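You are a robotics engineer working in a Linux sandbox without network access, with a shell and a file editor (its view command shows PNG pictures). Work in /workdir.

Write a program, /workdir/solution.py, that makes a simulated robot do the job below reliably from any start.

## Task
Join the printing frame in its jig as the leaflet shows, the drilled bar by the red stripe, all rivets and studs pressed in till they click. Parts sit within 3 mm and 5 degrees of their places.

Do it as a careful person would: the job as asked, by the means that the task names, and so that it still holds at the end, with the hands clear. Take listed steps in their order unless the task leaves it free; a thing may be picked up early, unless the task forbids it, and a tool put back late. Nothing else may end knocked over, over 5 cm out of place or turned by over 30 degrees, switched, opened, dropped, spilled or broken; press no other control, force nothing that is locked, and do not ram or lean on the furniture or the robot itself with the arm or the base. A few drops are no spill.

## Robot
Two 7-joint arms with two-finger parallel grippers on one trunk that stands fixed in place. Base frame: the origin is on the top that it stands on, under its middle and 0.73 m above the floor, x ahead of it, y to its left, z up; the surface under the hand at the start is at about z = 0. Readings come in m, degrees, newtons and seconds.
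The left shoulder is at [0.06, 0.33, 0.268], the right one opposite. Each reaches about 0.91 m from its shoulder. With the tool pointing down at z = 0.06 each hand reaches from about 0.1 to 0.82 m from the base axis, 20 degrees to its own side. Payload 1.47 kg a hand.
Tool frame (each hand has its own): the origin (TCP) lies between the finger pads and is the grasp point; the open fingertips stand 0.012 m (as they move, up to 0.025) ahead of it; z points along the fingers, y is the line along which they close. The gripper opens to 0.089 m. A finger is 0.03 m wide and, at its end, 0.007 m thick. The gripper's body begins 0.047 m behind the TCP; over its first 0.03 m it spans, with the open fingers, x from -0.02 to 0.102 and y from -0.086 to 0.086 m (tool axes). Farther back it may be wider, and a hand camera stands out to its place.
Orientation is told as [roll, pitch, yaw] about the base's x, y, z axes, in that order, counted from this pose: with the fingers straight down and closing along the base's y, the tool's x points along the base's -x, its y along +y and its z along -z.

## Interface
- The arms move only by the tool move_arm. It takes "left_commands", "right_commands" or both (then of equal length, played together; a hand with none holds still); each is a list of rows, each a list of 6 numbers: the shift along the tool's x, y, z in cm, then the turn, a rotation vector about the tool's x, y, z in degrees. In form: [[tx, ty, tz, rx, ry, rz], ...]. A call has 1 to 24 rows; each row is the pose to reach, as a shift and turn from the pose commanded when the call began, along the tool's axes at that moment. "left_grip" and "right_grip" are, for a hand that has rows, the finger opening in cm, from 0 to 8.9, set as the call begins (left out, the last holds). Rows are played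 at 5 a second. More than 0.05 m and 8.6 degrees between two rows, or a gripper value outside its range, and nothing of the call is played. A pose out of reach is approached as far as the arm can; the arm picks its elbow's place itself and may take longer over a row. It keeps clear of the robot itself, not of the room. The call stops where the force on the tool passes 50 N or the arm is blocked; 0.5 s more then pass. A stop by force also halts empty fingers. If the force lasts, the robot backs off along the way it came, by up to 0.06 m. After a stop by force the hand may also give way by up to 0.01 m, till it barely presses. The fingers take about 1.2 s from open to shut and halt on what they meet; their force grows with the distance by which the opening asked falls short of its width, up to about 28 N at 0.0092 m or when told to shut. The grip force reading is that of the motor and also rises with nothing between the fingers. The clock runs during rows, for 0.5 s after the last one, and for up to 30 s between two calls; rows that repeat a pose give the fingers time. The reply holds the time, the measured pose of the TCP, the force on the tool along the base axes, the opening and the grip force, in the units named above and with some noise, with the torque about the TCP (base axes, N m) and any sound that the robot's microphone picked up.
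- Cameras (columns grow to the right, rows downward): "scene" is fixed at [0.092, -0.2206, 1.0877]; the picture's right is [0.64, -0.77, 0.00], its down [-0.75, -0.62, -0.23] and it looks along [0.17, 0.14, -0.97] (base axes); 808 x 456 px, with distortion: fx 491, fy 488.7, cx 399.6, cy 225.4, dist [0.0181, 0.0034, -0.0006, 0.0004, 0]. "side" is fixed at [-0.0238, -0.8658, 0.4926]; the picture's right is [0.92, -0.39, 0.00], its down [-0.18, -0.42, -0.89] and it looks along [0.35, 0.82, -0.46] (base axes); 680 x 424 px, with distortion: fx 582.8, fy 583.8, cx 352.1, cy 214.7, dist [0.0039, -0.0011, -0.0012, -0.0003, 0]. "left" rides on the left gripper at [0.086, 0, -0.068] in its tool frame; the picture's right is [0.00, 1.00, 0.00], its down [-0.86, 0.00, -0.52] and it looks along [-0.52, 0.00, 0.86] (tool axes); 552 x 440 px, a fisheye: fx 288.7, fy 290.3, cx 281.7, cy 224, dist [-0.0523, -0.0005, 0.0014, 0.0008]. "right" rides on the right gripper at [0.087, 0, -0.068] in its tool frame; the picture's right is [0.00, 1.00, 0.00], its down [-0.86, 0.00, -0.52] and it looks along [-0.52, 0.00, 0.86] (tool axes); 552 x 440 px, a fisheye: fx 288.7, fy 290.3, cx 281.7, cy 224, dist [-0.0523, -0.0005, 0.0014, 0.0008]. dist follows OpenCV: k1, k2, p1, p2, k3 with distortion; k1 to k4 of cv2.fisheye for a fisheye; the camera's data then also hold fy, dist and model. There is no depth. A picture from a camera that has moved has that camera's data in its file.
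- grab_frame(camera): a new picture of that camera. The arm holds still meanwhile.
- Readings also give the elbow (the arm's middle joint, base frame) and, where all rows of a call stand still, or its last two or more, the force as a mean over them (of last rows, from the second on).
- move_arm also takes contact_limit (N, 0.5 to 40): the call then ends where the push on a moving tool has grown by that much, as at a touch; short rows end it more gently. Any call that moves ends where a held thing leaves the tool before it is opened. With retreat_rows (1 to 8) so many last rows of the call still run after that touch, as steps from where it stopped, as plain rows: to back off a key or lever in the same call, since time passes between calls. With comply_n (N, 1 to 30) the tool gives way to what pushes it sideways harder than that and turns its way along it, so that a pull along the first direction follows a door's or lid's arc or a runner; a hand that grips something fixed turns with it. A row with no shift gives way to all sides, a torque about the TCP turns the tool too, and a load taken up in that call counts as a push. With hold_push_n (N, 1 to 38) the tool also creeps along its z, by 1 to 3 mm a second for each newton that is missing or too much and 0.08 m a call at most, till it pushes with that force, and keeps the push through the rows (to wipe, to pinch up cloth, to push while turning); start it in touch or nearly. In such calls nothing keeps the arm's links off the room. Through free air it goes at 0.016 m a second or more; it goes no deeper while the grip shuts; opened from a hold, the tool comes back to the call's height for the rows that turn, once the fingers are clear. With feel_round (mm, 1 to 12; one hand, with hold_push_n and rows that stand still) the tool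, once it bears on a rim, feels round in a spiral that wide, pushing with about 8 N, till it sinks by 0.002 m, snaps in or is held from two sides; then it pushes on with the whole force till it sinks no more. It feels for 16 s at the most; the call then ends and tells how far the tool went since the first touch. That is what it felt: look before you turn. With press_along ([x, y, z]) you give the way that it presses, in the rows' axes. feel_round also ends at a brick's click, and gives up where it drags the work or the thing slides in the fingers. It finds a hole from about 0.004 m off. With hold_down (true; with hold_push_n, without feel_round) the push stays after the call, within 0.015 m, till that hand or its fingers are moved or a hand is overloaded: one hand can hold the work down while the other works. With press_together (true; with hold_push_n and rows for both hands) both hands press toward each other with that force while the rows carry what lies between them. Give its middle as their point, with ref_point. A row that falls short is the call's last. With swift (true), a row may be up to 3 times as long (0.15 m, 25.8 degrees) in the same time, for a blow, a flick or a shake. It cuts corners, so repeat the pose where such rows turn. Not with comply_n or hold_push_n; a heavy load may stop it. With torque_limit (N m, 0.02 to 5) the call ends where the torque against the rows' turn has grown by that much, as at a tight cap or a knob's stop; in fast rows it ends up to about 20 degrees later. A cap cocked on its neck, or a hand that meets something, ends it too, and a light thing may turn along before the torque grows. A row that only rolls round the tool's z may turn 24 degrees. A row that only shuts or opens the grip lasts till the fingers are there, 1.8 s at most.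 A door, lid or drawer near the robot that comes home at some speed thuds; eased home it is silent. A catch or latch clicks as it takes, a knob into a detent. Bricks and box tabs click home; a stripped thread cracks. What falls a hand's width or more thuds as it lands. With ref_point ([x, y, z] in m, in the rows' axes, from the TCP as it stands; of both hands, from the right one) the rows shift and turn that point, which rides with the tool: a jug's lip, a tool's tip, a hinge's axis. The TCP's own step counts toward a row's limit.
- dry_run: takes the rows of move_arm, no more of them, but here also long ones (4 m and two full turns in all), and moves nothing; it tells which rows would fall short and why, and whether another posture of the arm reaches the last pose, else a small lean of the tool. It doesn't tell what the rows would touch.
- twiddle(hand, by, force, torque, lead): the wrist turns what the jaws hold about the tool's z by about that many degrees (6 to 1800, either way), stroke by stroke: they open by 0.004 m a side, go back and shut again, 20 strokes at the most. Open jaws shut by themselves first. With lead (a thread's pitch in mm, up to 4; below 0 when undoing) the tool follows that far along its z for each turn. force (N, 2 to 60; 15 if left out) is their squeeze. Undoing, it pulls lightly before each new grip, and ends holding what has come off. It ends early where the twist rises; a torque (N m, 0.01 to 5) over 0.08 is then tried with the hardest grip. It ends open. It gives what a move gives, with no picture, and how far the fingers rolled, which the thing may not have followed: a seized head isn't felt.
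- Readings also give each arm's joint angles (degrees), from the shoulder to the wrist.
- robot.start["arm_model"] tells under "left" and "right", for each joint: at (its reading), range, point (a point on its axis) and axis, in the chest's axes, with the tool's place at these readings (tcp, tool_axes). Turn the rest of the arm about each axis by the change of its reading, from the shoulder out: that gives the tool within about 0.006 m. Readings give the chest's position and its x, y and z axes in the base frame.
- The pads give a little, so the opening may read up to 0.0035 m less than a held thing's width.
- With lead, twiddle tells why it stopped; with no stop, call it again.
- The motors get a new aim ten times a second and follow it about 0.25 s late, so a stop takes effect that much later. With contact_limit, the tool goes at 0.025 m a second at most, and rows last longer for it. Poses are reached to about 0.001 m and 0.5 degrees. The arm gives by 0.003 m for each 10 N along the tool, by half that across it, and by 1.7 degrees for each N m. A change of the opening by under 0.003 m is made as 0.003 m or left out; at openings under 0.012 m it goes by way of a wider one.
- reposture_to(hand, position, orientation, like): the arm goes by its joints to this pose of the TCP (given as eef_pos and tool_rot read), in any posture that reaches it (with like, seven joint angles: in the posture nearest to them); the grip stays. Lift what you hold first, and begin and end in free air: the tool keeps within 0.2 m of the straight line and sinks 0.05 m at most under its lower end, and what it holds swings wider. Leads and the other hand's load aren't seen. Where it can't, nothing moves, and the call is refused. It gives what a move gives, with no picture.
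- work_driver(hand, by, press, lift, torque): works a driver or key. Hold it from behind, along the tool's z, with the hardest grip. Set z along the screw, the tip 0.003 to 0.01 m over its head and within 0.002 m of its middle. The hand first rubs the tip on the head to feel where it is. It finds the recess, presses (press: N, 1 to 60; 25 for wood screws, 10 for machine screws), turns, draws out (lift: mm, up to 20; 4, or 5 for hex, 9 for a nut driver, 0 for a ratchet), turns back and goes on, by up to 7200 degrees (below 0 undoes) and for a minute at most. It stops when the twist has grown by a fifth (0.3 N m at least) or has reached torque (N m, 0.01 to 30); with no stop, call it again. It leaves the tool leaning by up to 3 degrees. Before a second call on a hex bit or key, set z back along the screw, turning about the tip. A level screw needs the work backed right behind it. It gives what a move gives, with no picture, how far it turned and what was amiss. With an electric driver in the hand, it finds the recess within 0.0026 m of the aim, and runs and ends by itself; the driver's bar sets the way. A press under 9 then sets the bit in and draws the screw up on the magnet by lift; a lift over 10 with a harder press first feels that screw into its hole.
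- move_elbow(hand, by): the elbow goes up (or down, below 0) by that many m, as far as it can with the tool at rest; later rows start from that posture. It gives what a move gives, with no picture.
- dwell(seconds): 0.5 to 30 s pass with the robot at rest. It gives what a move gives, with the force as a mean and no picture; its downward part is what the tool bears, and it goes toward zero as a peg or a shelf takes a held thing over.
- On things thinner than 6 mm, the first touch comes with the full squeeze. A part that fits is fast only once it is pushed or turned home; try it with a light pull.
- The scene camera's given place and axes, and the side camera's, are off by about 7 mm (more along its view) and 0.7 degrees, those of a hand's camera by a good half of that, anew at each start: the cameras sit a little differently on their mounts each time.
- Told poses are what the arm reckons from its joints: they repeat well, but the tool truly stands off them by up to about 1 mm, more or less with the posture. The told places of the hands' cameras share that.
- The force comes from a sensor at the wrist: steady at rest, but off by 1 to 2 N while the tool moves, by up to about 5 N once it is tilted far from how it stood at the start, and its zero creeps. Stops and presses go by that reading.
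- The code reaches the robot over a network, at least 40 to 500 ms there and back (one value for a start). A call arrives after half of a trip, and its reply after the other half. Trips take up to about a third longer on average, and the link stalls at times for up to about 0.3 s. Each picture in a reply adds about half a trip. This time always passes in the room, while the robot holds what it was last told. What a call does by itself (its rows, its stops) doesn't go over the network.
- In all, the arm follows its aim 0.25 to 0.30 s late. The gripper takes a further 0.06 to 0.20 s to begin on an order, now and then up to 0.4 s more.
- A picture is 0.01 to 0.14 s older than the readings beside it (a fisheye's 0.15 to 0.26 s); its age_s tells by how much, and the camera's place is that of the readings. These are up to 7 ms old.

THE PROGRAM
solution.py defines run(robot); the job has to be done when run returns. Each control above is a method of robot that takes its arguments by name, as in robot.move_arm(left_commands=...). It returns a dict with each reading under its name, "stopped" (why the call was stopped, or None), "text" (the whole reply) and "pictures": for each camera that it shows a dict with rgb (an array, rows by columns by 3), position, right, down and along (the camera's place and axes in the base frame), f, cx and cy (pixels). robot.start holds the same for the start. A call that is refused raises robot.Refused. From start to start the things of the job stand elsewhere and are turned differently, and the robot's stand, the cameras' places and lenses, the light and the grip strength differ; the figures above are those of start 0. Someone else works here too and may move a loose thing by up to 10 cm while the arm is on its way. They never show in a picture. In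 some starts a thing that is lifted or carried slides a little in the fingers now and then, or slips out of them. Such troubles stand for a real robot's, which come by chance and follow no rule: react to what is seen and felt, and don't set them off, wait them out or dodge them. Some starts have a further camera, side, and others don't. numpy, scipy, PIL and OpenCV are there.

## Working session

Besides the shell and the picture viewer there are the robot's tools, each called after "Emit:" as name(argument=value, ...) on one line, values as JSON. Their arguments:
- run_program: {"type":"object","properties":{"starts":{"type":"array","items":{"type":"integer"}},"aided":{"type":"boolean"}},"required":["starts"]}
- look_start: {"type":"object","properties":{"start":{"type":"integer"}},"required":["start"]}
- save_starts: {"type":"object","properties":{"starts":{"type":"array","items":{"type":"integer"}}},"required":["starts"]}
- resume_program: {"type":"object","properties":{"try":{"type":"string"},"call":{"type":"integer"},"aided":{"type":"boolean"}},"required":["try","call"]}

Start 0 reads:
t: 0.0
left_eef_pos: [0.3885, 0.0508, 0.306]
left_tool_rot: [-0.1, -0.1, -0.1]
left_ft_force: [0.0, 0.0, 0.0]
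left_moment: [0.0, 0.0, 0.0]
left_width: 0.0888
left_finger_force: 0.1
left_joint angles: [34.9, -9.5, 5.0, 114.3, 0.9, 75.0, -140.4]
left_elbow: [0.0599, 0.3241, 0.566]
right_eef_pos: [0.3583, -0.2931, 0.3389]
right_tool_rot: [0.0, 0.0, -0.1]
right_ft_force: [0.0, 0.0, 0.0]
right_moment: [0.0, 0.0, 0.0]
right_width: 0.0888
right_finger_force: 0.0
right_joint angles: [70.8, -51.4, -38.6, 127.5, -29.4, 96.0, -139.0]
right_elbow: [0.0238, -0.533, 0.483]
chest position: [0.0, -0.0002, 0.2679]
chest axes: [[1.0, -0.0004, 0.0], [0.0004, 1.0, 0.0], [0.0, 0.0, 1.0]]
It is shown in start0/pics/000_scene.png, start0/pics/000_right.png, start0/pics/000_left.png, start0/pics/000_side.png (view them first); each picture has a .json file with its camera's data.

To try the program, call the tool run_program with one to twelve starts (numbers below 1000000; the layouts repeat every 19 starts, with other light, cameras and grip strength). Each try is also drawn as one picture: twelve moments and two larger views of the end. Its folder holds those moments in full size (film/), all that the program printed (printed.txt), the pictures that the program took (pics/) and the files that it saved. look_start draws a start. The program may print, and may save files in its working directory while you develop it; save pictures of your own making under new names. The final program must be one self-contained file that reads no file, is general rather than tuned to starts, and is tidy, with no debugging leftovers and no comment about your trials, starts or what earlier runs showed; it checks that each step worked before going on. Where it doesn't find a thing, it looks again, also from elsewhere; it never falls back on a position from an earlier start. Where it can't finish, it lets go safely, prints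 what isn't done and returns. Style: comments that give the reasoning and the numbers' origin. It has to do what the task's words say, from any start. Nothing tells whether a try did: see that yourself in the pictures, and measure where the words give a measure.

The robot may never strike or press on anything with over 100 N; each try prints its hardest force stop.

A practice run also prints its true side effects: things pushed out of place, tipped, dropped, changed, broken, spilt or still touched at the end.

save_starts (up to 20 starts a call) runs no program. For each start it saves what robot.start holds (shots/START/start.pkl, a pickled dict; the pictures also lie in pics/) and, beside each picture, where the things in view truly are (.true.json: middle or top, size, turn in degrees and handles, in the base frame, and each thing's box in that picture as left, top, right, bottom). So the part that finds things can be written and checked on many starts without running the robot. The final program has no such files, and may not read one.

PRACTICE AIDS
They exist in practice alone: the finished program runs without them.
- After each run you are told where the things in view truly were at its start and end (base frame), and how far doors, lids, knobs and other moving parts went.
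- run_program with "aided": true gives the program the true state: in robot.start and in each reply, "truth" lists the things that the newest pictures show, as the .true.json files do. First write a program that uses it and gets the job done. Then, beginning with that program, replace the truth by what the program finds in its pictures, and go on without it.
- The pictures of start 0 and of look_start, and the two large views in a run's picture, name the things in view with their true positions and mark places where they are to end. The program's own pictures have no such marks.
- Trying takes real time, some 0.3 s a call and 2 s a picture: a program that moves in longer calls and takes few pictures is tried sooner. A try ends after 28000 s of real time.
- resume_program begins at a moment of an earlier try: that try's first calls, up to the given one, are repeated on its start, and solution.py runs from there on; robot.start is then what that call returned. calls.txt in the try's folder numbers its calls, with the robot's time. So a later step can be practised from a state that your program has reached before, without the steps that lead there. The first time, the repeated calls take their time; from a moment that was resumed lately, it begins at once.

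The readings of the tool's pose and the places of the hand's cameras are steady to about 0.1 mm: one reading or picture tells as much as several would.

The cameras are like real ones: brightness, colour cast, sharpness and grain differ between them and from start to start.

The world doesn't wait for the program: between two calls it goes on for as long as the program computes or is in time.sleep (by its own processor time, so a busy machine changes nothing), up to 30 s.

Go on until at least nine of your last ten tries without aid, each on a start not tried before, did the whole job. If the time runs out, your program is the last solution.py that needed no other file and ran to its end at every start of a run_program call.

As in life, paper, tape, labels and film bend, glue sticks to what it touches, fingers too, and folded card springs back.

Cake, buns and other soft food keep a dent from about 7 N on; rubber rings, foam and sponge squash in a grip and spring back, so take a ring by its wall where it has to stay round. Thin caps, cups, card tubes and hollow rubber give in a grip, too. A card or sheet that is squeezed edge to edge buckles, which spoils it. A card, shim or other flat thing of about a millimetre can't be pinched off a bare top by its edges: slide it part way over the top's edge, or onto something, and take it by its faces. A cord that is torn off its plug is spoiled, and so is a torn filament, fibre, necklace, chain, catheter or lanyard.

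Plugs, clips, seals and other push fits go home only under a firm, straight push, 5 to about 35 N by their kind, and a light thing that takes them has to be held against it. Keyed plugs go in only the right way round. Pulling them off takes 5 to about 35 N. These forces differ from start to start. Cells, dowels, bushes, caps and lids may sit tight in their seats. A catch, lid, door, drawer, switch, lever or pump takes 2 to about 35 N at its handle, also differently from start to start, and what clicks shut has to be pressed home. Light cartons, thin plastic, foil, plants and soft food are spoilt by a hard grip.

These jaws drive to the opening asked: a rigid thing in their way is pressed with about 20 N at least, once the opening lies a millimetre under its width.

```bash
cd /workdir; ls -laR . | head -50; cat start0/pics/*.json; nproc; free -g; python3 -V
```

```text
.:
total 16
drwxr-xr-x  4 agent agent 4096 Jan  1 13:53 .
drwxr-xr-x 22 root  root  4096 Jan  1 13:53 ..
drwxr-xr-x  2 agent agent 4096 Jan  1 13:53 pics
drwxr-xr-x  3 agent agent 4096 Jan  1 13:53 start0

./pics:
total 8
drwxr-xr-x 2 agent agent 4096 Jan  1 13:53 .
drwxr-xr-x 4 agent agent 4096 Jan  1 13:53 ..

./start0:
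total 12
drwxr-xr-x 3 agent agent 4096 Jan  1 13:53 .
drwxr-xr-x 4 agent agent 4096 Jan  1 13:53 ..
drwxr-xr-x 2 agent agent 4096 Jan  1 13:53 pics

./start0/pics:
total 1712
drwxr-xr-x 2 agent agent   4096 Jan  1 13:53 .
drwxr-xr-x 3 agent agent   4096 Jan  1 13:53 ..
-rw-r--r-- 1 agent agent    272 Jan  1  1970 000_left.json
-rw-r--r-- 1 agent agent 361640 Jan  1  1970 000_left.png
-rw-r--r-- 1 agent agent    273 Jan  1  1970 000_right.json
-rw-r--r-- 1 agent agent 368779 Jan  1  1970 000_right.png
-rw-r--r-- 1 agent agent    275 Jan  1  1970 000_scene.json
-rw-r--r-- 1 agent agent 536149 Jan  1  1970 000_scene.png
-rw-r--r-- 1 agent agent    280 Jan  1  1970 000_side.json
-rw-r--r-- 1 agent agent 453305 Jan  1  1970 000_side.png
{"position": [0.302, 0.0515, 0.3731], "right": [0.003, 1.0, -0.0019], "down": [0.8552, -0.0017, 0.5183], "along": [0.5183, -0.0032, -0.8552], "f": 288.7, "cx": 281.7, "cy": 224.0, "fy": 290.3, "dist": [-0.0523, -0.0005, 0.0014, 0.0008], "model": "fisheye", "age_s": 0.229}{"position": [0.2714, -0.2928, 0.4067], "right": [0.003, 1.0, -0.0005], "down": [0.8557, -0.0023, 0.5176], "along": [0.5176, -0.002, -0.8557], "f": 288.7, "cx": 281.7, "cy": 224.0, "fy": 290.3, "dist": [-0.0523, -0.0005, 0.0014, 0.0008], "model": "fisheye", "age_s": 0.186}{"position": [0.092, -0.2206, 1.0877], "right": [0.6388, -0.7694, 0.0], "down": [-0.7497, -0.6224, -0.225], "along": [0.1731, 0.1437, -0.9744], "f": 491.0, "cx": 399.6, "cy": 225.4, "fy": 488.7, "dist": [0.0181, 0.0034, -0.0006, 0.0004, 0], "model": "radial", "age_s": 0.093}{"position": [-0.0238, -0.8658, 0.4926], "right": [0.9187, -0.3949, 0.0], "down": [-0.1805, -0.4199, -0.8894], "along": [0.3513, 0.8171, -0.4571], "f": 582.8, "cx": 352.1, "cy": 214.7, "fy": 583.8, "dist": [0.0039, -0.0011, -0.0012, -0.0003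, 0], "model": "radial", "age_s": 0.113}2
               total        used        free      shared  buff/cache   available
Mem:               3           0           3           0           0           3
Swap:              0           0           0
Python 3.13.15
```

View /workdir/start0/pics/000_scene.png

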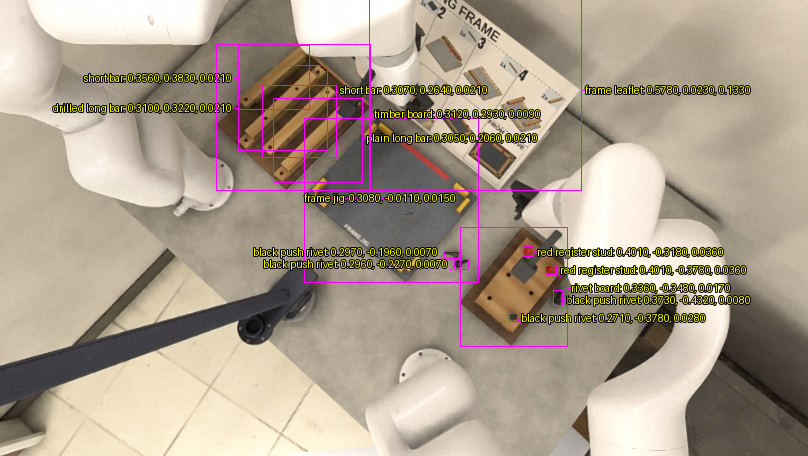

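View /workdir/start0/pics/000_right.png

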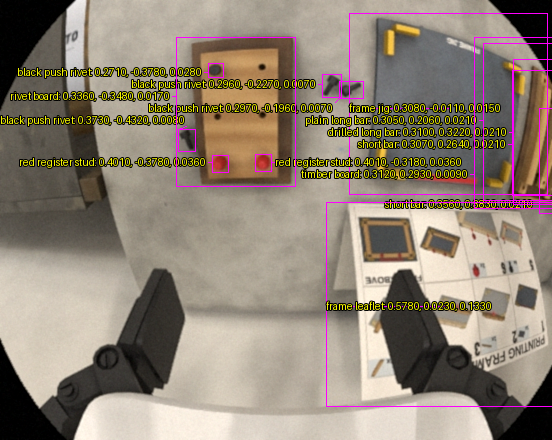

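View /workdir/start0/pics/000_left.png

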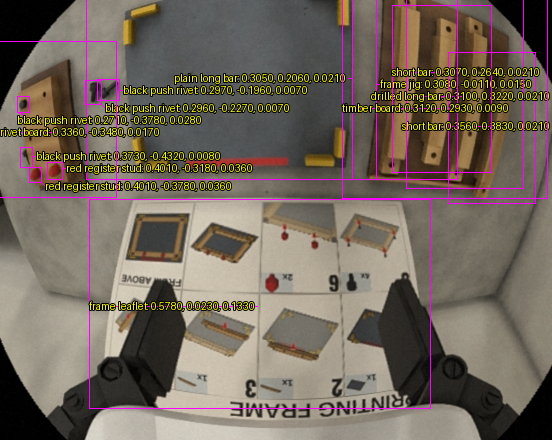

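View /workdir/start0/pics/000_side.png

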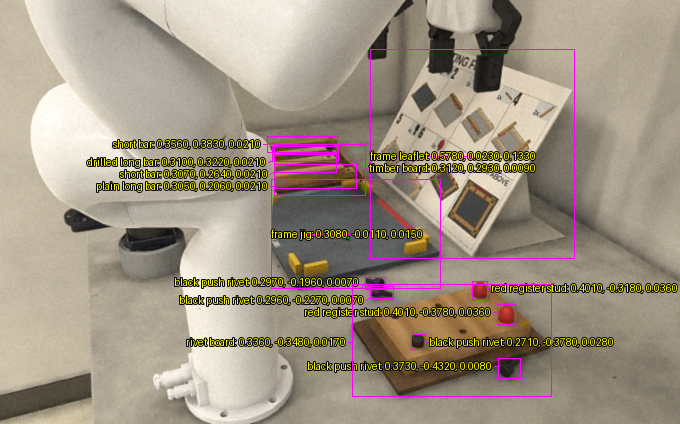

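Emit:
save_starts(starts=[0,1,2,3,4,5,6,7,8,9,10,11,12,13,14,15,16,17,18])

```text
shots/0: start.pkl, pics/000_scene.true.json, pics/000_right.true.json, pics/000_left.true.json, pics/000_side.true.json
shots/1: start.pkl, pics/000_scene.true.json, pics/000_right.true.json, pics/000_left.true.json, pics/000_side.true.json
shots/2: start.pkl, pics/000_scene.true.json, pics/000_right.true.json, pics/000_left.true.json, pics/000_side.true.json
shots/3: start.pkl, pics/000_scene.true.json, pics/000_right.true.json, pics/000_left.true.json, pics/000_side.true.json
shots/4: start.pkl, pics/000_scene.true.json, pics/000_right.true.json, pics/000_left.true.json, pics/000_side.true.json
shots/5: start.pkl, pics/000_scene.true.json, pics/000_right.true.json, pics/000_left.true.json, pics/000_side.true.json
shots/6: start.pkl, pics/000_scene.true.json, pics/000_right.true.json, pics/000_left.true.json, pics/000_side.true.json
shots/7: start.pkl, pics/000_scene.true.json, pics/000_right.true.json, pics/000_left.true.json, pics/000_side.true.json
shots/8: start.pkl, pics/000_scene.true.json, pics/000_right.true.json, pics/000_left.true.json, pics/000_side.true.json
shots/9: start.pkl, pics/000_scene.true.json, pics/000_right.true.json, pics/000_left.true.json, pics/000_side.true.json
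shots/10: start.pkl, pics/000_scene.true.json, pics/000_right.true.json, pics/000_left.true.json, pics/000_side.true.json
shots/11: start.pkl, pics/000_scene.true.json, pics/000_right.true.json, pics/000_left.true.json, pics/000_side.true.json
shots/12: start.pkl, pics/000_scene.true.json, pics/000_right.true.json, pics/000_left.true.json, pics/000_side.true.json
shots/13: start.pkl, pics/000_scene.true.json, pics/000_right.true.json, pics/000_left.true.json, pics/000_side.true.json
shots/14: start.pkl, pics/000_scene.true.json, pics/000_right.true.json, pics/000_left.true.json, pics/000_side.true.json
shots/15: start.pkl, pics/000_scene.true.json, pics/000_right.true.json, pics/000_left.true.json, pics/000_side.true.json
shots/16: start.pkl, pics/000_scene.true.json, pics/000_right.true.json, pics/000_left.true.json, pics/000_side.true.json
shots/17: start.pkl, pics/000_scene.true.json, pics/000_right.true.json, pics/000_left.true.json, pics/000_side.true.json
shots/18: start.pkl, pics/000_scene.true.json, pics/000_right.true.json, pics/000_left.true.json, pics/000_side.true.json
```

```bash
cd /workdir; ls -R shots/0; cat shots/0/pics/000_scene.true.json; echo; python3 -c "
import pickle
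d=pickle.load(open('shots/0/start.pkl','rb'))
for k,v in d.items():
    if k=='pictures':
        for c,p in v.items(): print(c,{a:(b if a!='rgb' else b.shape) for a,b in p.items()})
    else: print(k,repr(v))
"; pip list 2>/dev/null
```

```text
shots/0:
pics
start.pkl

shots/0/pics:
000_left.json
000_left.png
000_left.true.json
000_right.json
000_right.png
000_right.true.json
000_scene.json
000_scene.png
000_scene.true.json
000_side.json
000_side.png
000_side.true.json
{"time_s": 0.0, "things": [{"name": "frame jig", "centre": [0.308, -0.011, 0.015], "size": [0.3, 0.25, 0.03], "yaw": -90.0, "tilt": 0, "foot_top_z": [0.0, 0.03], "box": [304, 118, 478, 282]}, {"name": "short bar", "centre": [0.356, 0.383, 0.021], "size": [0.21, 0.026, 0.024], "yaw": 176.0, "tilt": 0, "foot_top_z": [0.009, 0.033], "box": [238, 45, 309, 109]}, {"name": "drilled long bar", "centre": [0.31, 0.322, 0.021], "size": [0.26, 0.026, 0.024], "yaw": -2.0, "tilt": 0, "foot_top_z": [0.009, 0.033], "box": [238, 65, 327, 150]}, {"name": "short bar", "centre": [0.307, 0.264, 0.021], "size": [0.21, 0.026, 0.024], "yaw": -2.0, "tilt": 0, "foot_top_z": [0.009, 0.033], "box": [262, 85, 336, 157]}, {"name": "plain long bar", "centre": [0.305, 0.206, 0.021], "size": [0.26, 0.026, 0.024], "yaw": -2.0, "tilt": 0, "foot_top_z": [0.009, 0.033], "box": [273, 98, 362, 182]}, {"name": "black push rivet", "centre": [0.296, -0.227, 0.007], "size": [0.016, 0.016, 0.031], "yaw": 63.0, "tilt": 78, "foot_top_z": [-0.006, 0.019], "box": [454, 259, 468, 269]}, {"name": "black push rivet", "centre": [0.271, -0.378, 0.028], "size": [0.016, 0.016, 0.031], "yaw": -90.0, "tilt": 0, "foot_top_z": [0.012, 0.043], "box": [509, 313, 517, 321]}, {"name": "black push rivet", "centre": [0.297, -0.196, 0.007], "size": [0.016, 0.016, 0.031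], "yaw": 35.0, "tilt": 78, "foot_top_z": [-0.007, 0.021], "box": [444, 251, 459, 258]}, {"name": "black push rivet", "centre": [0.373, -0.432, 0.008], "size": [0.016, 0.016, 0.031], "yaw": -67.0, "tilt": 92, "foot_top_z": [-0.003, 0.019], "box": [553, 290, 562, 305]}, {"name": "red register stud", "centre": [0.401, -0.318, 0.036], "size": [0.02, 0.02, 0.034], "yaw": -90.0, "tilt": 0, "foot_top_z": [0.019, 0.053], "box": [523, 246, 533, 256]}, {"name": "red register stud", "centre": [0.401, -0.378, 0.036], "size": [0.02, 0.02, 0.034], "yaw": -90.0, "tilt": 0, "foot_top_z": [0.019, 0.053], "box": [545, 265, 556, 274]}, {"name": "frame leaflet", "centre": [0.578, 0.023, 0.133], "size": [0.42, 0.193, 0.265], "yaw": -91.0, "tilt": 0, "foot_top_z": [0.0, 0.265], "box": [369, -8, 581, 190]}, {"name": "rivet board", "centre": [0.336, -0.348, 0.017], "size": [0.14, 0.22, 0.033], "yaw": -90.0, "tilt": 0, "foot_top_z": [0.0, 0.033], "box": [460, 227, 567, 346]}, {"name": "timber board", "centre": [0.312, 0.293, 0.009], "size": [0.23, 0.28, 0.017], "yaw": -92.0, "tilt": 0, "foot_top_z": [0.0, 0.017], "box": [216, 44, 370, 190]}]}
stopped None
text 't: 0.0\nleft_eef_pos: [0.3885, 0.0508, 0.306]\nleft_tool_rot: [-0.1, -0.1, -0.1]\nleft_ft_force: [0.0, 0.0, 0.0]\nleft_moment: [0.0, 0.0, 0.0]\nleft_width: 0.0888\nleft_finger_force: 0.1\nleft_joint angles: [34.9, -9.5, 5.0, 114.3, 0.9, 75.0, -140.4]\nleft_elbow: [0.0599, 0.3241, 0.566]\nright_eef_pos: [0.3583, -0.2931, 0.3389]\nright_tool_rot: [0.0, 0.0, -0.1]\nright_ft_force: [0.0, 0.0, 0.0]\nright_moment: [0.0, 0.0, 0.0]\nright_width: 0.0888\nright_finger_force: 0.0\nright_joint angles: [70.8, -51.4, -38.6, 127.5, -29.4, 96.0, -139.0]\nright_elbow: [0.0238, -0.533, 0.483]\nchest position: [0.0, -0.0002, 0.2679]\nchest axes: [[1.0, -0.0004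, 0.0], [0.0004, 1.0, 0.0], [0.0, 0.0, 1.0]]'
t 0.0
left_eef_pos [0.3885, 0.0508, 0.306]
left_tool_rot [-0.1, -0.1, -0.1]
left_ft_force [0.0, 0.0, 0.0]
left_moment [0.0, 0.0, 0.0]
left_width 0.0888
left_finger_force 0.1
left_joint angles [34.9, -9.5, 5.0, 114.3, 0.9, 75.0, -140.4]
left_elbow [0.0599, 0.3241, 0.566]
right_eef_pos [0.3583, -0.2931, 0.3389]
right_tool_rot [0.0, 0.0, -0.1]
right_ft_force [0.0, 0.0, 0.0]
right_moment [0.0, 0.0, 0.0]
right_width 0.0888
right_finger_force 0.0
right_joint angles [70.8, -51.4, -38.6, 127.5, -29.4, 96.0, -139.0]
right_elbow [0.0238, -0.533, 0.483]
chest position [0.0, -0.0002, 0.2679]
chest axes [[1.0, -0.0004, 0.0], [0.0004, 1.0, 0.0], [0.0, 0.0, 1.0]]
scene {'position': array([ 0.092 , -0.2206,  1.0877]), 'right': array([ 0.6388, -0.7694,  0.    ]), 'down': array([-0.7497, -0.6224, -0.225 ]), 'along': array([ 0.1731,  0.1437, -0.9744]), 'f': 491.0, 'cx': 399.6, 'cy': 225.4, 'fy': 488.7, 'dist': array([ 0.0181,  0.0034, -0.0006,  0.0004,  0.    ]), 'model': 'radial', 'age_s': 0.093, 'rgb': (456, 808, 3)}
right {'position': array([ 0.2714, -0.2928,  0.4067]), 'right': array([ 3.e-03,  1.e+00, -5.e-04]), 'down': array([ 0.8557, -0.0023,  0.5176]), 'along': array([ 0.5176, -0.002 , -0.8557]), 'f': 288.7, 'cx': 281.7, 'cy': 224.0, 'fy': 290.3, 'dist': array([-0.0523, -0.0005,  0.0014,  0.0008]), 'model': 'fisheye', 'age_s': 0.186, 'rgb': (440, 552, 3)}
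left {'position': array([0.302 , 0.0515, 0.3731]), 'right': array([ 0.003 ,  1.    , -0.0019]), 'down': array([ 0.8552, -0.0017,  0.5183]), 'along': array([ 0.5183, -0.0032, -0.8552]), 'f': 288.7, 'cx': 281.7, 'cy': 224.0, 'fy': 290.3, 'dist': array([-0.0523, -0.0005,  0.0014,  0.0008]), 'model': 'fisheye', 'age_s': 0.229, 'rgb': (440, 552, 3)}
side {'position': array([-0.0238, -0.8658,  0.4926]), 'right': array([ 0.9187, -0.3949,  0.    ]), 'down': array([-0.1805, -0.4199, -0.8894]), 'along': array([ 0.3513,  0.8171, -0.4571]), 'f': 582.8, 'cx': 352.1, 'cy': 214.7, 'fy': 583.8, 'dist': array([ 0.0039, -0.0011, -0.0012, -0.0003,  0.    ]), 'model': 'radial', 'age_s': 0.113, 'rgb': (424, 680, 3)}
arm_model {'left': {'at': [34.87, -9.48, 5.02, 114.28, 0.89, 75.05, -140.44], 'range': [[-175.0, 175.0], [-116.0, 118.0], [-175.0, 175.0], [-3.0, 181.0], [-175.0, 175.0], [-95.0, 178.0], [-175.0, 175.0]], 'point': [[0.06, 0.33, 0.0], [0.06, 0.33, 0.0], [0.0204, 0.3576, 0.289], [0.0601, 0.3243, 0.2976], [0.3298, 0.0997, 0.2848], [0.3298, 0.0997, 0.2848], [0.3884, 0.0511, 0.188]], 'axis': [[0.0, 0.0, -1.0], [0.5717, 0.8205, 0.0], [0.1351, -0.0941, -0.9864], [0.6403, 0.768, 0.0144], [-0.7448, 0.6162, 0.2561], [0.6373, 0.7706, -0.0007], [-0.0011, 0.0018, 1.0]], 'slides': [False, False, False, False, False, False, False], 'tcp': [0.3886, 0.0509, 0.0382], 'tool_axes': [[-1.0, 0.0006, -0.0011], [0.0006, 1.0, -0.0018], [0.0011, -0.0018, -1.0]]}, 'right': {'at': [70.82, -51.4, -38.61, 127.53, -29.37, 95.98, -138.99], 'range': [[-175.0, 175.0], [-116.0, 118.0], [-175.0, 175.0], [-3.0, 181.0], [-175.0, 175.0], [-95.0, 178.0], [-175.0, 175.0]], 'point': [[0.06, -0.33, 0.0], [0.06, -0.33, 0.0], [-0.0152, -0.5463, 0.1828], [0.0241, -0.5328, 0.2149], [0.3009, -0.3428, 0.3178], [0.3009, -0.3428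, 0.3178], [0.3583, -0.293, 0.2208]], 'axis': [[0.0, 0.0, 1.0], [-0.9445, 0.3286, 0.0], [-0.2568, -0.7381, 0.6239], [-0.6101, 0.6245, 0.4877], [0.7509, 0.6522, 0.1042], [-0.6557, 0.755, -0.0002], [0.0001, -0.0001, -1.0]], 'slides': [False, False, False, False, False, False, False], 'tcp': [0.3583, -0.293, 0.071], 'tool_axes': [[-1.0, 0.0007, -0.0001], [0.0007, 1.0, -0.0001], [0.0001, -0.0001, -1.0]]}}
```

```bash
cd /workdir; mkdir -p v; python3 -c "
import pickle,json,glob,cv2,numpy as np
for s in range(19):
    d=pickle.load(open(f'shots/{s}/start.pkl','rb'))
    th={}
    for f in sorted(glob.glob(f'shots/{s}/pics/*.true.json')):
        for t in json.load(open(f))['things']:
            th[(t['name'],tuple(t['centre']))]=t
    print('==',s,list(d['pictures']),d['left_eef_pos'],d['left_tool_rot'],d['right_eef_pos'],d['right_tool_rot'],d['chest position'],d['chest axes'][0], d['pictures']['scene']['position'],d['pictures']['left']['f'],d['pictures']['left']['rgb'].shape)
    for k in sorted(th):
        t=th[k]; print('   ',t['name'],t['centre'],t['size'],t['yaw'],t['tilt'])
" > v/all.txt; head -120 v/all.txt; grep == v/all.txt
```

```text
== 0 ['scene', 'right', 'left', 'side'] [0.3885, 0.0508, 0.306] [-0.1, -0.1, -0.1] [0.3583, -0.2931, 0.3389] [0.0, 0.0, -0.1] [0.0, -0.0002, 0.2679] [1.0, -0.0004, 0.0] [ 0.092  -0.2206  1.0877] 288.7 (440, 552, 3)
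    black push rivet [0.271, -0.378, 0.028] [0.016, 0.016, 0.031] -90.0 0
    black push rivet [0.296, -0.227, 0.007] [0.016, 0.016, 0.031] 63.0 78
    black push rivet [0.297, -0.196, 0.007] [0.016, 0.016, 0.031] 35.0 78
    black push rivet [0.373, -0.432, 0.008] [0.016, 0.016, 0.031] -67.0 92
    drilled long bar [0.31, 0.322, 0.021] [0.26, 0.026, 0.024] -2.0 0
    frame jig [0.308, -0.011, 0.015] [0.3, 0.25, 0.03] -90.0 0
    frame leaflet [0.578, 0.023, 0.133] [0.42, 0.193, 0.265] -91.0 0
    plain long bar [0.305, 0.206, 0.021] [0.26, 0.026, 0.024] -2.0 0
    red register stud [0.401, -0.378, 0.036] [0.02, 0.02, 0.034] -90.0 0
    red register stud [0.401, -0.318, 0.036] [0.02, 0.02, 0.034] -90.0 0
    rivet board [0.336, -0.348, 0.017] [0.14, 0.22, 0.033] -90.0 0
    short bar [0.307, 0.264, 0.021] [0.21, 0.026, 0.024] -2.0 0
    short bar [0.356, 0.383, 0.021] [0.21, 0.026, 0.024] 176.0 0
    timber board [0.312, 0.293, 0.009] [0.23, 0.28, 0.017] -92.0 0
== 1 ['scene', 'right', 'left', 'side'] [0.4617, -0.033, 0.3233] [0.0, 0.0, 0.0] [0.4193, -0.4299, 0.2771] [0.0, 0.0, -0.1] [-0.0001, 0.0, 0.2679] [1.0, 0.0, 0.0] [-0.0246  0.0368  1.0463] 288.7 (440, 552, 3)
    black push rivet [0.289, -0.249, 0.007] [0.016, 0.016, 0.031] 169.0 78
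    black push rivet [0.351, -0.25, 0.007] [0.016, 0.016, 0.031] 177.0 78
    black push rivet [0.356, -0.479, 0.016] [0.016, 0.016, 0.031] 104.0 78
    black push rivet [0.405, -0.467, 0.028] [0.016, 0.016, 0.031] -120.0 0
    drilled long bar [0.297, 0.265, 0.021] [0.26, 0.026, 0.024] 178.0 0
    frame jig [0.358, -0.061, 0.015] [0.3, 0.25, 0.03] -90.0 0
    frame leaflet [0.635, -0.005, 0.133] [0.42, 0.193, 0.265] -89.0 0
    plain long bar [0.316, 0.153, 0.021] [0.26, 0.026, 0.024] 6.0 0
    red register stud [0.461, -0.499, 0.036] [0.02, 0.02, 0.034] -120.0 0
    red register stud [0.491, -0.447, 0.036] [0.02, 0.02, 0.034] -120.0 0
    rivet board [0.419, -0.441, 0.017] [0.14, 0.22, 0.033] -120.0 0
    short bar [0.31, 0.211, 0.021] [0.21, 0.026, 0.024] 6.0 0
    short bar [0.319, 0.35, 0.021] [0.21, 0.026, 0.024] 2.0 0
    timber board [0.31, 0.24, 0.009] [0.23, 0.28, 0.017] -84.0 0
== 2 ['scene', 'right', 'left', 'side'] [0.4618, 0.032, 0.3203] [-0.1, -0.1, -0.1] [0.4, -0.4982, 0.3495] [0.0, -0.2, 0.0] [0.0001, 0.0002, 0.2679] [1.0, 0.0, 0.0] [0.0615 0.0051 1.0863] 288.7 (440, 552, 3)
    black push rivet [0.309, -0.253, 0.007] [0.016, 0.016, 0.031] 25.0 78
    black push rivet [0.357, -0.472, 0.016] [0.016, 0.016, 0.031] -34.0 78
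    black push rivet [0.372, -0.239, 0.007] [0.016, 0.016, 0.031] -50.0 78
    black push rivet [0.404, -0.455, 0.028] [0.016, 0.016, 0.031] -120.0 0
    drilled long bar [0.304, 0.257, 0.021] [0.26, 0.026, 0.024] 2.0 0
    frame jig [0.358, -0.061, 0.015] [0.3, 0.25, 0.03] -90.0 0
    frame leaflet [0.63, -0.075, 0.133] [0.42, 0.193, 0.265] -99.0 0
    plain long bar [0.308, 0.141, 0.021] [0.26, 0.026, 0.024] 2.0 0
    red register stud [0.46, -0.487, 0.036] [0.02, 0.02, 0.034] -120.0 0
    red register stud [0.49, -0.435, 0.036] [0.02, 0.02, 0.034] -120.0 0
    rivet board [0.418, -0.429, 0.017] [0.14, 0.22, 0.033] -120.0 0
    short bar [0.306, 0.199, 0.021] [0.21, 0.026, 0.024] 2.0 0
    short bar [0.344, 0.359, 0.018] [0.21, 0.026, 0.024] 16.0 12
    timber board [0.308, 0.228, 0.009] [0.23, 0.28, 0.017] -88.0 0
== 3 ['scene', 'right', 'left', 'side'] [0.4627, 0.0123, 0.25] [0.0, 0.0, 0.0] [0.3709, -0.3744, 0.3479] [0.1, 0.0, -0.1] [-0.0, 0.0001, 0.268] [1.0, 0.0, 0.0] [0.0445 0.0355 1.0941] 288.7 (440, 552, 3)
    black push rivet [0.244, -0.415, 0.007] [0.016, 0.016, 0.031] 64.0 78
    black push rivet [0.244, -0.283, 0.028] [0.016, 0.016, 0.031] -91.0 0
    black push rivet [0.309, -0.285, 0.028] [0.016, 0.016, 0.031] -91.0 0
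    black push rivet [0.313, -0.429, 0.007] [0.016, 0.016, 0.031] 74.0 78
    drilled long bar [0.32, 0.32, 0.021] [0.26, 0.026, 0.024] 5.0 0
    frame jig [0.315, -0.047, 0.015] [0.3, 0.25, 0.03] -76.0 0
    frame leaflet [0.595, 0.0, 0.133] [0.42, 0.193, 0.265] -92.0 0
    plain long bar [0.289, 0.19, 0.021] [0.26, 0.026, 0.024] 10.0 0
    red register stud [0.372, -0.346, 0.036] [0.02, 0.02, 0.034] -91.0 0
    red register stud [0.374, -0.286, 0.036] [0.02, 0.02, 0.034] -91.0 0
    rivet board [0.308, -0.315, 0.017] [0.14, 0.22, 0.033] -91.0 0
    short bar [0.268, 0.407, 0.02] [0.21, 0.026, 0.024] 16.0 17
    short bar [0.324, 0.262, 0.021] [0.21, 0.026, 0.024] 5.0 0
    timber board [0.325, 0.291, 0.009] [0.23, 0.28, 0.017] -85.0 0
== 4 ['scene', 'right', 'left', 'side'] [0.3888, 0.0456, 0.2809] [0.0, 0.0, -0.1] [0.362, -0.2885, 0.332] [0.0, 0.0, -0.1] [-0.0, 0.0001, 0.2681] [1.0, -0.0004, 0.0] [-0.0716 -0.1247  1.0727] 288.7 (440, 552, 3)
    black push rivet [0.296, -0.376, 0.028] [0.016, 0.016, 0.031] -70.0 0
    black push rivet [0.311, -0.272, 0.007] [0.016, 0.016, 0.031] -76.0 78
    black push rivet [0.366, -0.449, 0.016] [0.016, 0.016, 0.031] -167.0 78
    black push rivet [0.376, -0.537, 0.007] [0.016, 0.016, 0.031] 50.0 78
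    drilled long bar [0.347, 0.3, 0.021] [0.26, 0.026, 0.024] -24.0 0
    frame jig [0.358, -0.061, 0.015] [0.3, 0.25, 0.03] -90.0 0
    frame leaflet [0.628, -0.041, 0.133] [0.42, 0.193, 0.265] -90.0 0
    plain long bar [0.301, 0.194, 0.021] [0.26, 0.026, 0.024] -24.0 0
    red register stud [0.418, -0.332, 0.036] [0.02, 0.02, 0.034] -70.0 0
    red register stud [0.438, -0.388, 0.036] [0.02, 0.02, 0.034] -70.0 0
    rivet board [0.367, -0.382, 0.017] [0.14, 0.22, 0.033] -70.0 0
    short bar [0.324, 0.247, 0.021] [0.21, 0.026, 0.024] -24.0 0
    short bar [0.371, 0.353, 0.021] [0.21, 0.026, 0.024] -24.0 0
    timber board [0.338, 0.272, 0.009] [0.23, 0.28, 0.017] -114.0 0
== 5 ['scene', 'right', 'left', 'side'] [0.38, 0.0955, 0.3403] [0.0, 0.0, 0.0] [0.4401, -0.2822, 0.2534] [0.0, 0.0, -0.1] [-0.0001, 0.0001, 0.2679] [1.0, -0.0004, 0.0] [-0.0445  0.0059  1.0891] 288.7 (440, 552, 3)
    black push rivet [0.256, -0.246, 0.028] [0.016, 0.016, 0.031] -84.0 0
    black push rivet [0.266, -0.409, 0.007] [0.016, 0.016, 0.031] 123.0 78
    black push rivet [0.298, -0.168, 0.013] [0.016, 0.016, 0.031] 119.0 114
    black push rivet [0.302, -0.328, 0.016] [0.016, 0.016, 0.031] 141.0 78
    drilled long bar [0.282, 0.313, 0.021] [0.26, 0.026, 0.024] 5.0 0
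    frame jig [0.308, -0.011, 0.015] [0.3, 0.25, 0.03] -90.0 0
    frame leaflet [0.585, -0.051, 0.133] [0.42, 0.193, 0.265] -90.0 0
    plain long bar [0.292, 0.197, 0.021] [0.26, 0.026, 0.024] 5.0 0
    red register stud [0.385, -0.233, 0.036] [0.02, 0.02, 0.034] -84.0 0
    red register stud [0.391, -0.292, 0.036] [0.02, 0.02, 0.034] -84.0 0
    rivet board [0.323, -0.269, 0.017] [0.14, 0.22, 0.033] -84.0 0
    short bar [0.287, 0.255, 0.021] [0.21, 0.026, 0.024] 5.0 0
    short bar [0.311, 0.416, 0.019] [0.21, 0.026, 0.024] 36.0 8
    timber board [0.287, 0.284, 0.009] [0.23, 0.28, 0.017] -85.0 0
== 6 ['scene', 'right', 'left', 'side'] [0.463, 0.0047, 0.3327] [0.0, 0.1, 0.0] [0.4639, -0.4416, 0.2428] [0.0, 0.0, 0.0] [0.0002, -0.0001, 0.268] [1.0, -0.0004, 0.0] [ 0.0331 -0.0438  1.0787] 288.7 (440, 552, 3)
    black push rivet [0.321, -0.252, 0.007] [0.016, 0.016, 0.031] -80.0 78
    black push rivet [0.344, -0.454, 0.007] [0.016, 0.016, 0.031] -119.0 78
    black push rivet [0.345, -0.335, 0.028] [0.016, 0.016, 0.031] -91.0 0
    black push rivet [0.409, -0.396, 0.028] [0.016, 0.016, 0.031] -91.0 0
    drilled long bar [0.3, 0.302, 0.021] [0.26, 0.026, 0.024] -13.0 0
    frame jig [0.358, -0.061, 0.015] [0.3, 0.25, 0.03] -90.0 0
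    frame leaflet [0.606, -0.034, 0.133] [0.42, 0.193, 0.265] -90.0 0
    plain long bar [0.291, 0.182, 0.021] [0.26, 0.026, 0.024] -17.0 0
    red register stud [0.474, -0.396, 0.036] [0.02, 0.02, 0.034] -91.0 0
    red register stud [0.475, -0.336, 0.036] [0.02, 0.02, 0.034] -91.0 0
    rivet board [0.41, -0.366, 0.017] [0.14, 0.22, 0.033] -91.0 0
    short bar [0.309, 0.238, 0.021] [0.21, 0.026, 0.024] -17.0 0
    short bar [0.343, 0.348, 0.021] [0.21, 0.026, 0.024] -17.0 0
    timber board [0.32, 0.264, 0.009] [0.23, 0.28, 0.017] -107.0 0
== 7 ['scene', 'right', 'left', 'side'] [0.3908, -0.0295, 0.3092] [0.0, 0.0, 0.1] [0.2294, -0.6928, 0.2696] [0.0, 0.0, 0.0] [-0.0, 0.0001, 0.268] [1.0, 0.0, 0.0] [ 0.5203 -0.229   1.1718] 288.7 (440, 552, 3)
    black push rivet [0.327, -0.455, 0.028] [0.016, 0.016, 0.031] -90.0 0
    black push rivet [0.328, -0.395, 0.028] [0.016, 0.016, 0.031] -90.0 0
    black push rivet [0.392, -0.456, 0.028] [0.016, 0.016, 0.031] -90.0 0
    black push rivet [0.392, -0.236, 0.007] [0.016, 0.016, 0.031] 30.0 78
    drilled long bar [0.329, 0.3, 0.021] [0.26, 0.026, 0.024] 9.0 0
    frame jig [0.308, -0.055, 0.015] [0.3, 0.25, 0.03] -10.0 0
    frame leaflet [0.641, -0.019, 0.133] [0.42, 0.193, 0.265] -85.0 0
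    plain long bar [0.346, 0.185, 0.021] [0.26, 0.026, 0.024] 9.0 0
    red register stud [0.457, -0.456, 0.036] [0.02, 0.02, 0.034] -90.0 0
    red register stud [0.458, -0.396, 0.036] [0.02, 0.02, 0.034] -90.0 0
    rivet board [0.392, -0.426, 0.017] [0.14, 0.22, 0.033] -90.0 0
    short bar [0.32, 0.357, 0.021] [0.21, 0.026, 0.024] 9.0 0
    short bar [0.338, 0.242, 0.021] [0.21, 0.026, 0.024] 9.0 0
    timber board [0.336, 0.272, 0.009] [0.23, 0.28, 0.017] -81.0 0
== 0 ['scene', 'right', 'left', 'side'] [0.3885, 0.0508, 0.306] [-0.1, -0.1, -0.1] [0.3583, -0.2931, 0.3389] [0.0, 0.0, -0.1] [0.0, -0.0002, 0.2679] [1.0, -0.0004, 0.0] [ 0.092  -0.2206  1.0877] 288.7 (440, 552, 3)
== 1 ['scene', 'right', 'left', 'side'] [0.4617, -0.033, 0.3233] [0.0, 0.0, 0.0] [0.4193, -0.4299, 0.2771] [0.0, 0.0, -0.1] [-0.0001, 0.0, 0.2679] [1.0, 0.0, 0.0] [-0.0246  0.0368  1.0463] 288.7 (440, 552, 3)
== 2 ['scene', 'right', 'left', 'side'] [0.4618, 0.032, 0.3203] [-0.1, -0.1, -0.1] [0.4, -0.4982, 0.3495] [0.0, -0.2, 0.0] [0.0001, 0.0002, 0.2679] [1.0, 0.0, 0.0] [0.0615 0.0051 1.0863] 288.7 (440, 552, 3)
== 3 ['scene', 'right', 'left', 'side'] [0.4627, 0.0123, 0.25] [0.0, 0.0, 0.0] [0.3709, -0.3744, 0.3479] [0.1, 0.0, -0.1] [-0.0, 0.0001, 0.268] [1.0, 0.0, 0.0] [0.0445 0.0355 1.0941] 288.7 (440, 552, 3)
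== 4 ['scene', 'right', 'left', 'side'] [0.3888, 0.0456, 0.2809] [0.0, 0.0, -0.1] [0.362, -0.2885, 0.332] [0.0, 0.0, -0.1] [-0.0, 0.0001, 0.2681] [1.0, -0.0004, 0.0] [-0.0716 -0.1247  1.0727] 288.7 (440, 552, 3)
== 5 ['scene', 'right', 'left', 'side'] [0.38, 0.0955, 0.3403] [0.0, 0.0, 0.0] [0.4401, -0.2822, 0.2534] [0.0, 0.0, -0.1] [-0.0001, 0.0001, 0.2679] [1.0, -0.0004, 0.0] [-0.0445  0.0059  1.0891] 288.7 (440, 552, 3)
== 6 ['scene', 'right', 'left', 'side'] [0.463, 0.0047, 0.3327] [0.0, 0.1, 0.0] [0.4639, -0.4416, 0.2428] [0.0, 0.0, 0.0] [0.0002, -0.0001, 0.268] [1.0, -0.0004, 0.0] [ 0.0331 -0.0438  1.0787] 288.7 (440, 552, 3)
== 7 ['scene', 'right', 'left', 'side'] [0.3908, -0.0295, 0.3092] [0.0, 0.0, 0.1] [0.2294, -0.6928, 0.2696] [0.0, 0.0, 0.0] [-0.0, 0.0001, 0.268] [1.0, 0.0, 0.0] [ 0.5203 -0.229   1.1718] 288.7 (440, 552, 3)
== 8 ['scene', 'right', 'left', 'side'] [0.4625, -0.02, 0.3278] [0.0, 0.0, 0.0] [0.419, -0.331, 0.2778] [0.0, 0.0, 0.0] [0.0001, 0.0001, 0.2681] [1.0, 0.0, 0.0] [0.3277 0.0434 1.0866] 288.7 (440, 552, 3)
== 9 ['scene', 'right', 'left', 'side'] [0.382, 0.0898, 0.3454] [0.1, 0.0, 0.1] [0.3665, -0.2825, 0.3496] [0.0, 0.0, -0.1] [-0.0001, 0.0, 0.2679] [1.0, -0.0004, 0.0] [ 0.1633 -0.1313  1.047 ] 288.7 (440, 552, 3)
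== 10 ['scene', 'right', 'left', 'side'] [0.462, 0.0222, 0.2912] [0.0, 0.2, 0.1] [0.428, -0.4229, 0.2787] [0.0, 0.0, 0.0] [0.0001, -0.0001, 0.2679] [1.0, 0.0, 0.0] [0.004  0.0038 1.0377] 288.7 (440, 552, 3)
== 11 ['scene', 'right', 'left', 'side'] [0.4904, -0.0134, 0.2878] [0.0, -0.1, 0.0] [0.3615, -0.2892, 0.3126] [-0.1, -0.1, -0.1] [0.0, -0.0, 0.268] [1.0, -0.0004, 0.0] [0.0488 0.0078 1.0312] 288.7 (440, 552, 3)
== 12 ['scene', 'right', 'left', 'side'] [0.4623, 0.0161, 0.3401] [0.0, 0.0, -0.1] [0.379, -0.2656, 0.3474] [0.0, 0.0, -0.1] [-0.0001, -0.0, 0.2679] [1.0, -0.0004, 0.0] [-0.0708 -0.0191  1.0414] 288.7 (440, 552, 3)
== 13 ['scene', 'right', 'left', 'side'] [0.4518, 0.1003, 0.2799] [0.0, 0.0, 0.0] [0.3377, -0.3163, 0.3398] [-0.1, 0.1, 0.0] [0.0001, -0.0001, 0.2679] [1.0, 0.0, 0.0] [-0.0336 -0.0831  1.036 ] 288.7 (440, 552, 3)
== 14 ['scene', 'right', 'left', 'side'] [0.5187, 0.0072, 0.2654] [0.0, 0.1, 0.1] [0.4154, -0.4882, 0.276] [-0.1, 0.0, 0.0] [-0.0, -0.0001, 0.2679] [1.0, 0.0, 0.0] [0.0038 0.0587 1.0152] 288.7 (440, 552, 3)
== 15 ['scene', 'right', 'left', 'side'] [0.5194, -0.0008, 0.2602] [0.0, 0.0, 0.0] [0.4338, -0.3619, 0.2477] [-0.2, -0.2, 0.1] [-0.0001, -0.0, 0.2679] [1.0, -0.0004, 0.0] [ 0.0018 -0.1273  1.0639] 288.7 (440, 552, 3)
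== 16 ['scene', 'right', 'left', 'side'] [0.3896, 0.0339, 0.3184] [0.0, 0.1, 0.0] [0.469, -0.312, 0.2504] [-0.1, 0.0, 0.1] [0.0001, 0.0001, 0.2678] [1.0, -0.0004, 0.0] [ 0.0305 -0.1056  1.1066] 288.7 (440, 552, 3)
== 17 ['scene', 'right', 'left', 'side'] [0.5659, 0.0342, 0.2522] [0.0, -0.1, 0.0] [0.4346, -0.3865, 0.3239] [0.0, 0.0, 0.0] [0.0, 0.0001, 0.2681] [1.0, 0.0, 0.0] [ 0.2424 -0.0671  1.1342] 288.7 (440, 552, 3)
== 18 ['scene', 'right', 'left', 'side'] [0.3853, 0.0688, 0.2844] [0.0, 0.0, -0.1] [0.3738, -0.2739, 0.3352] [0.0, -0.1, 0.0] [-0.0, -0.0002, 0.2681] [1.0, -0.0004, 0.0] [-0.1041  0.1372  1.0718] 288.7 (440, 552, 3)
```

```bash
cd /workdir; python3 -c "
import cv2,numpy as np
for k in range(0,19,6):
    ims=[]
    for s in range(k,min(k+6,19)):
        im=cv2.imread(f'shots/{s}/pics/000_scene.png'); im=cv2.resize(im,(808,456)); cv2.putText(im,str(s),(10,30),0,1,(0,0,255),2); ims.append(im)
    while len(ims)<6: ims.append(ims[0]*0)
    cv2.imwrite(f'v/scene{k}.png',np.vstack([np.hstack(ims[i:i+2]) for i in (0,2,4)]))
im=cv2.imread('shots/0/pics/000_left.png'); im=cv2.rotate(im,cv2.ROTATE_180); cv2.imwrite('v/l.png',cv2.resize(im[10:260,100:480],None,fx=4,fy=4,interpolation=cv2.INTER_CUBIC))
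"
```

```text
(no output)
```

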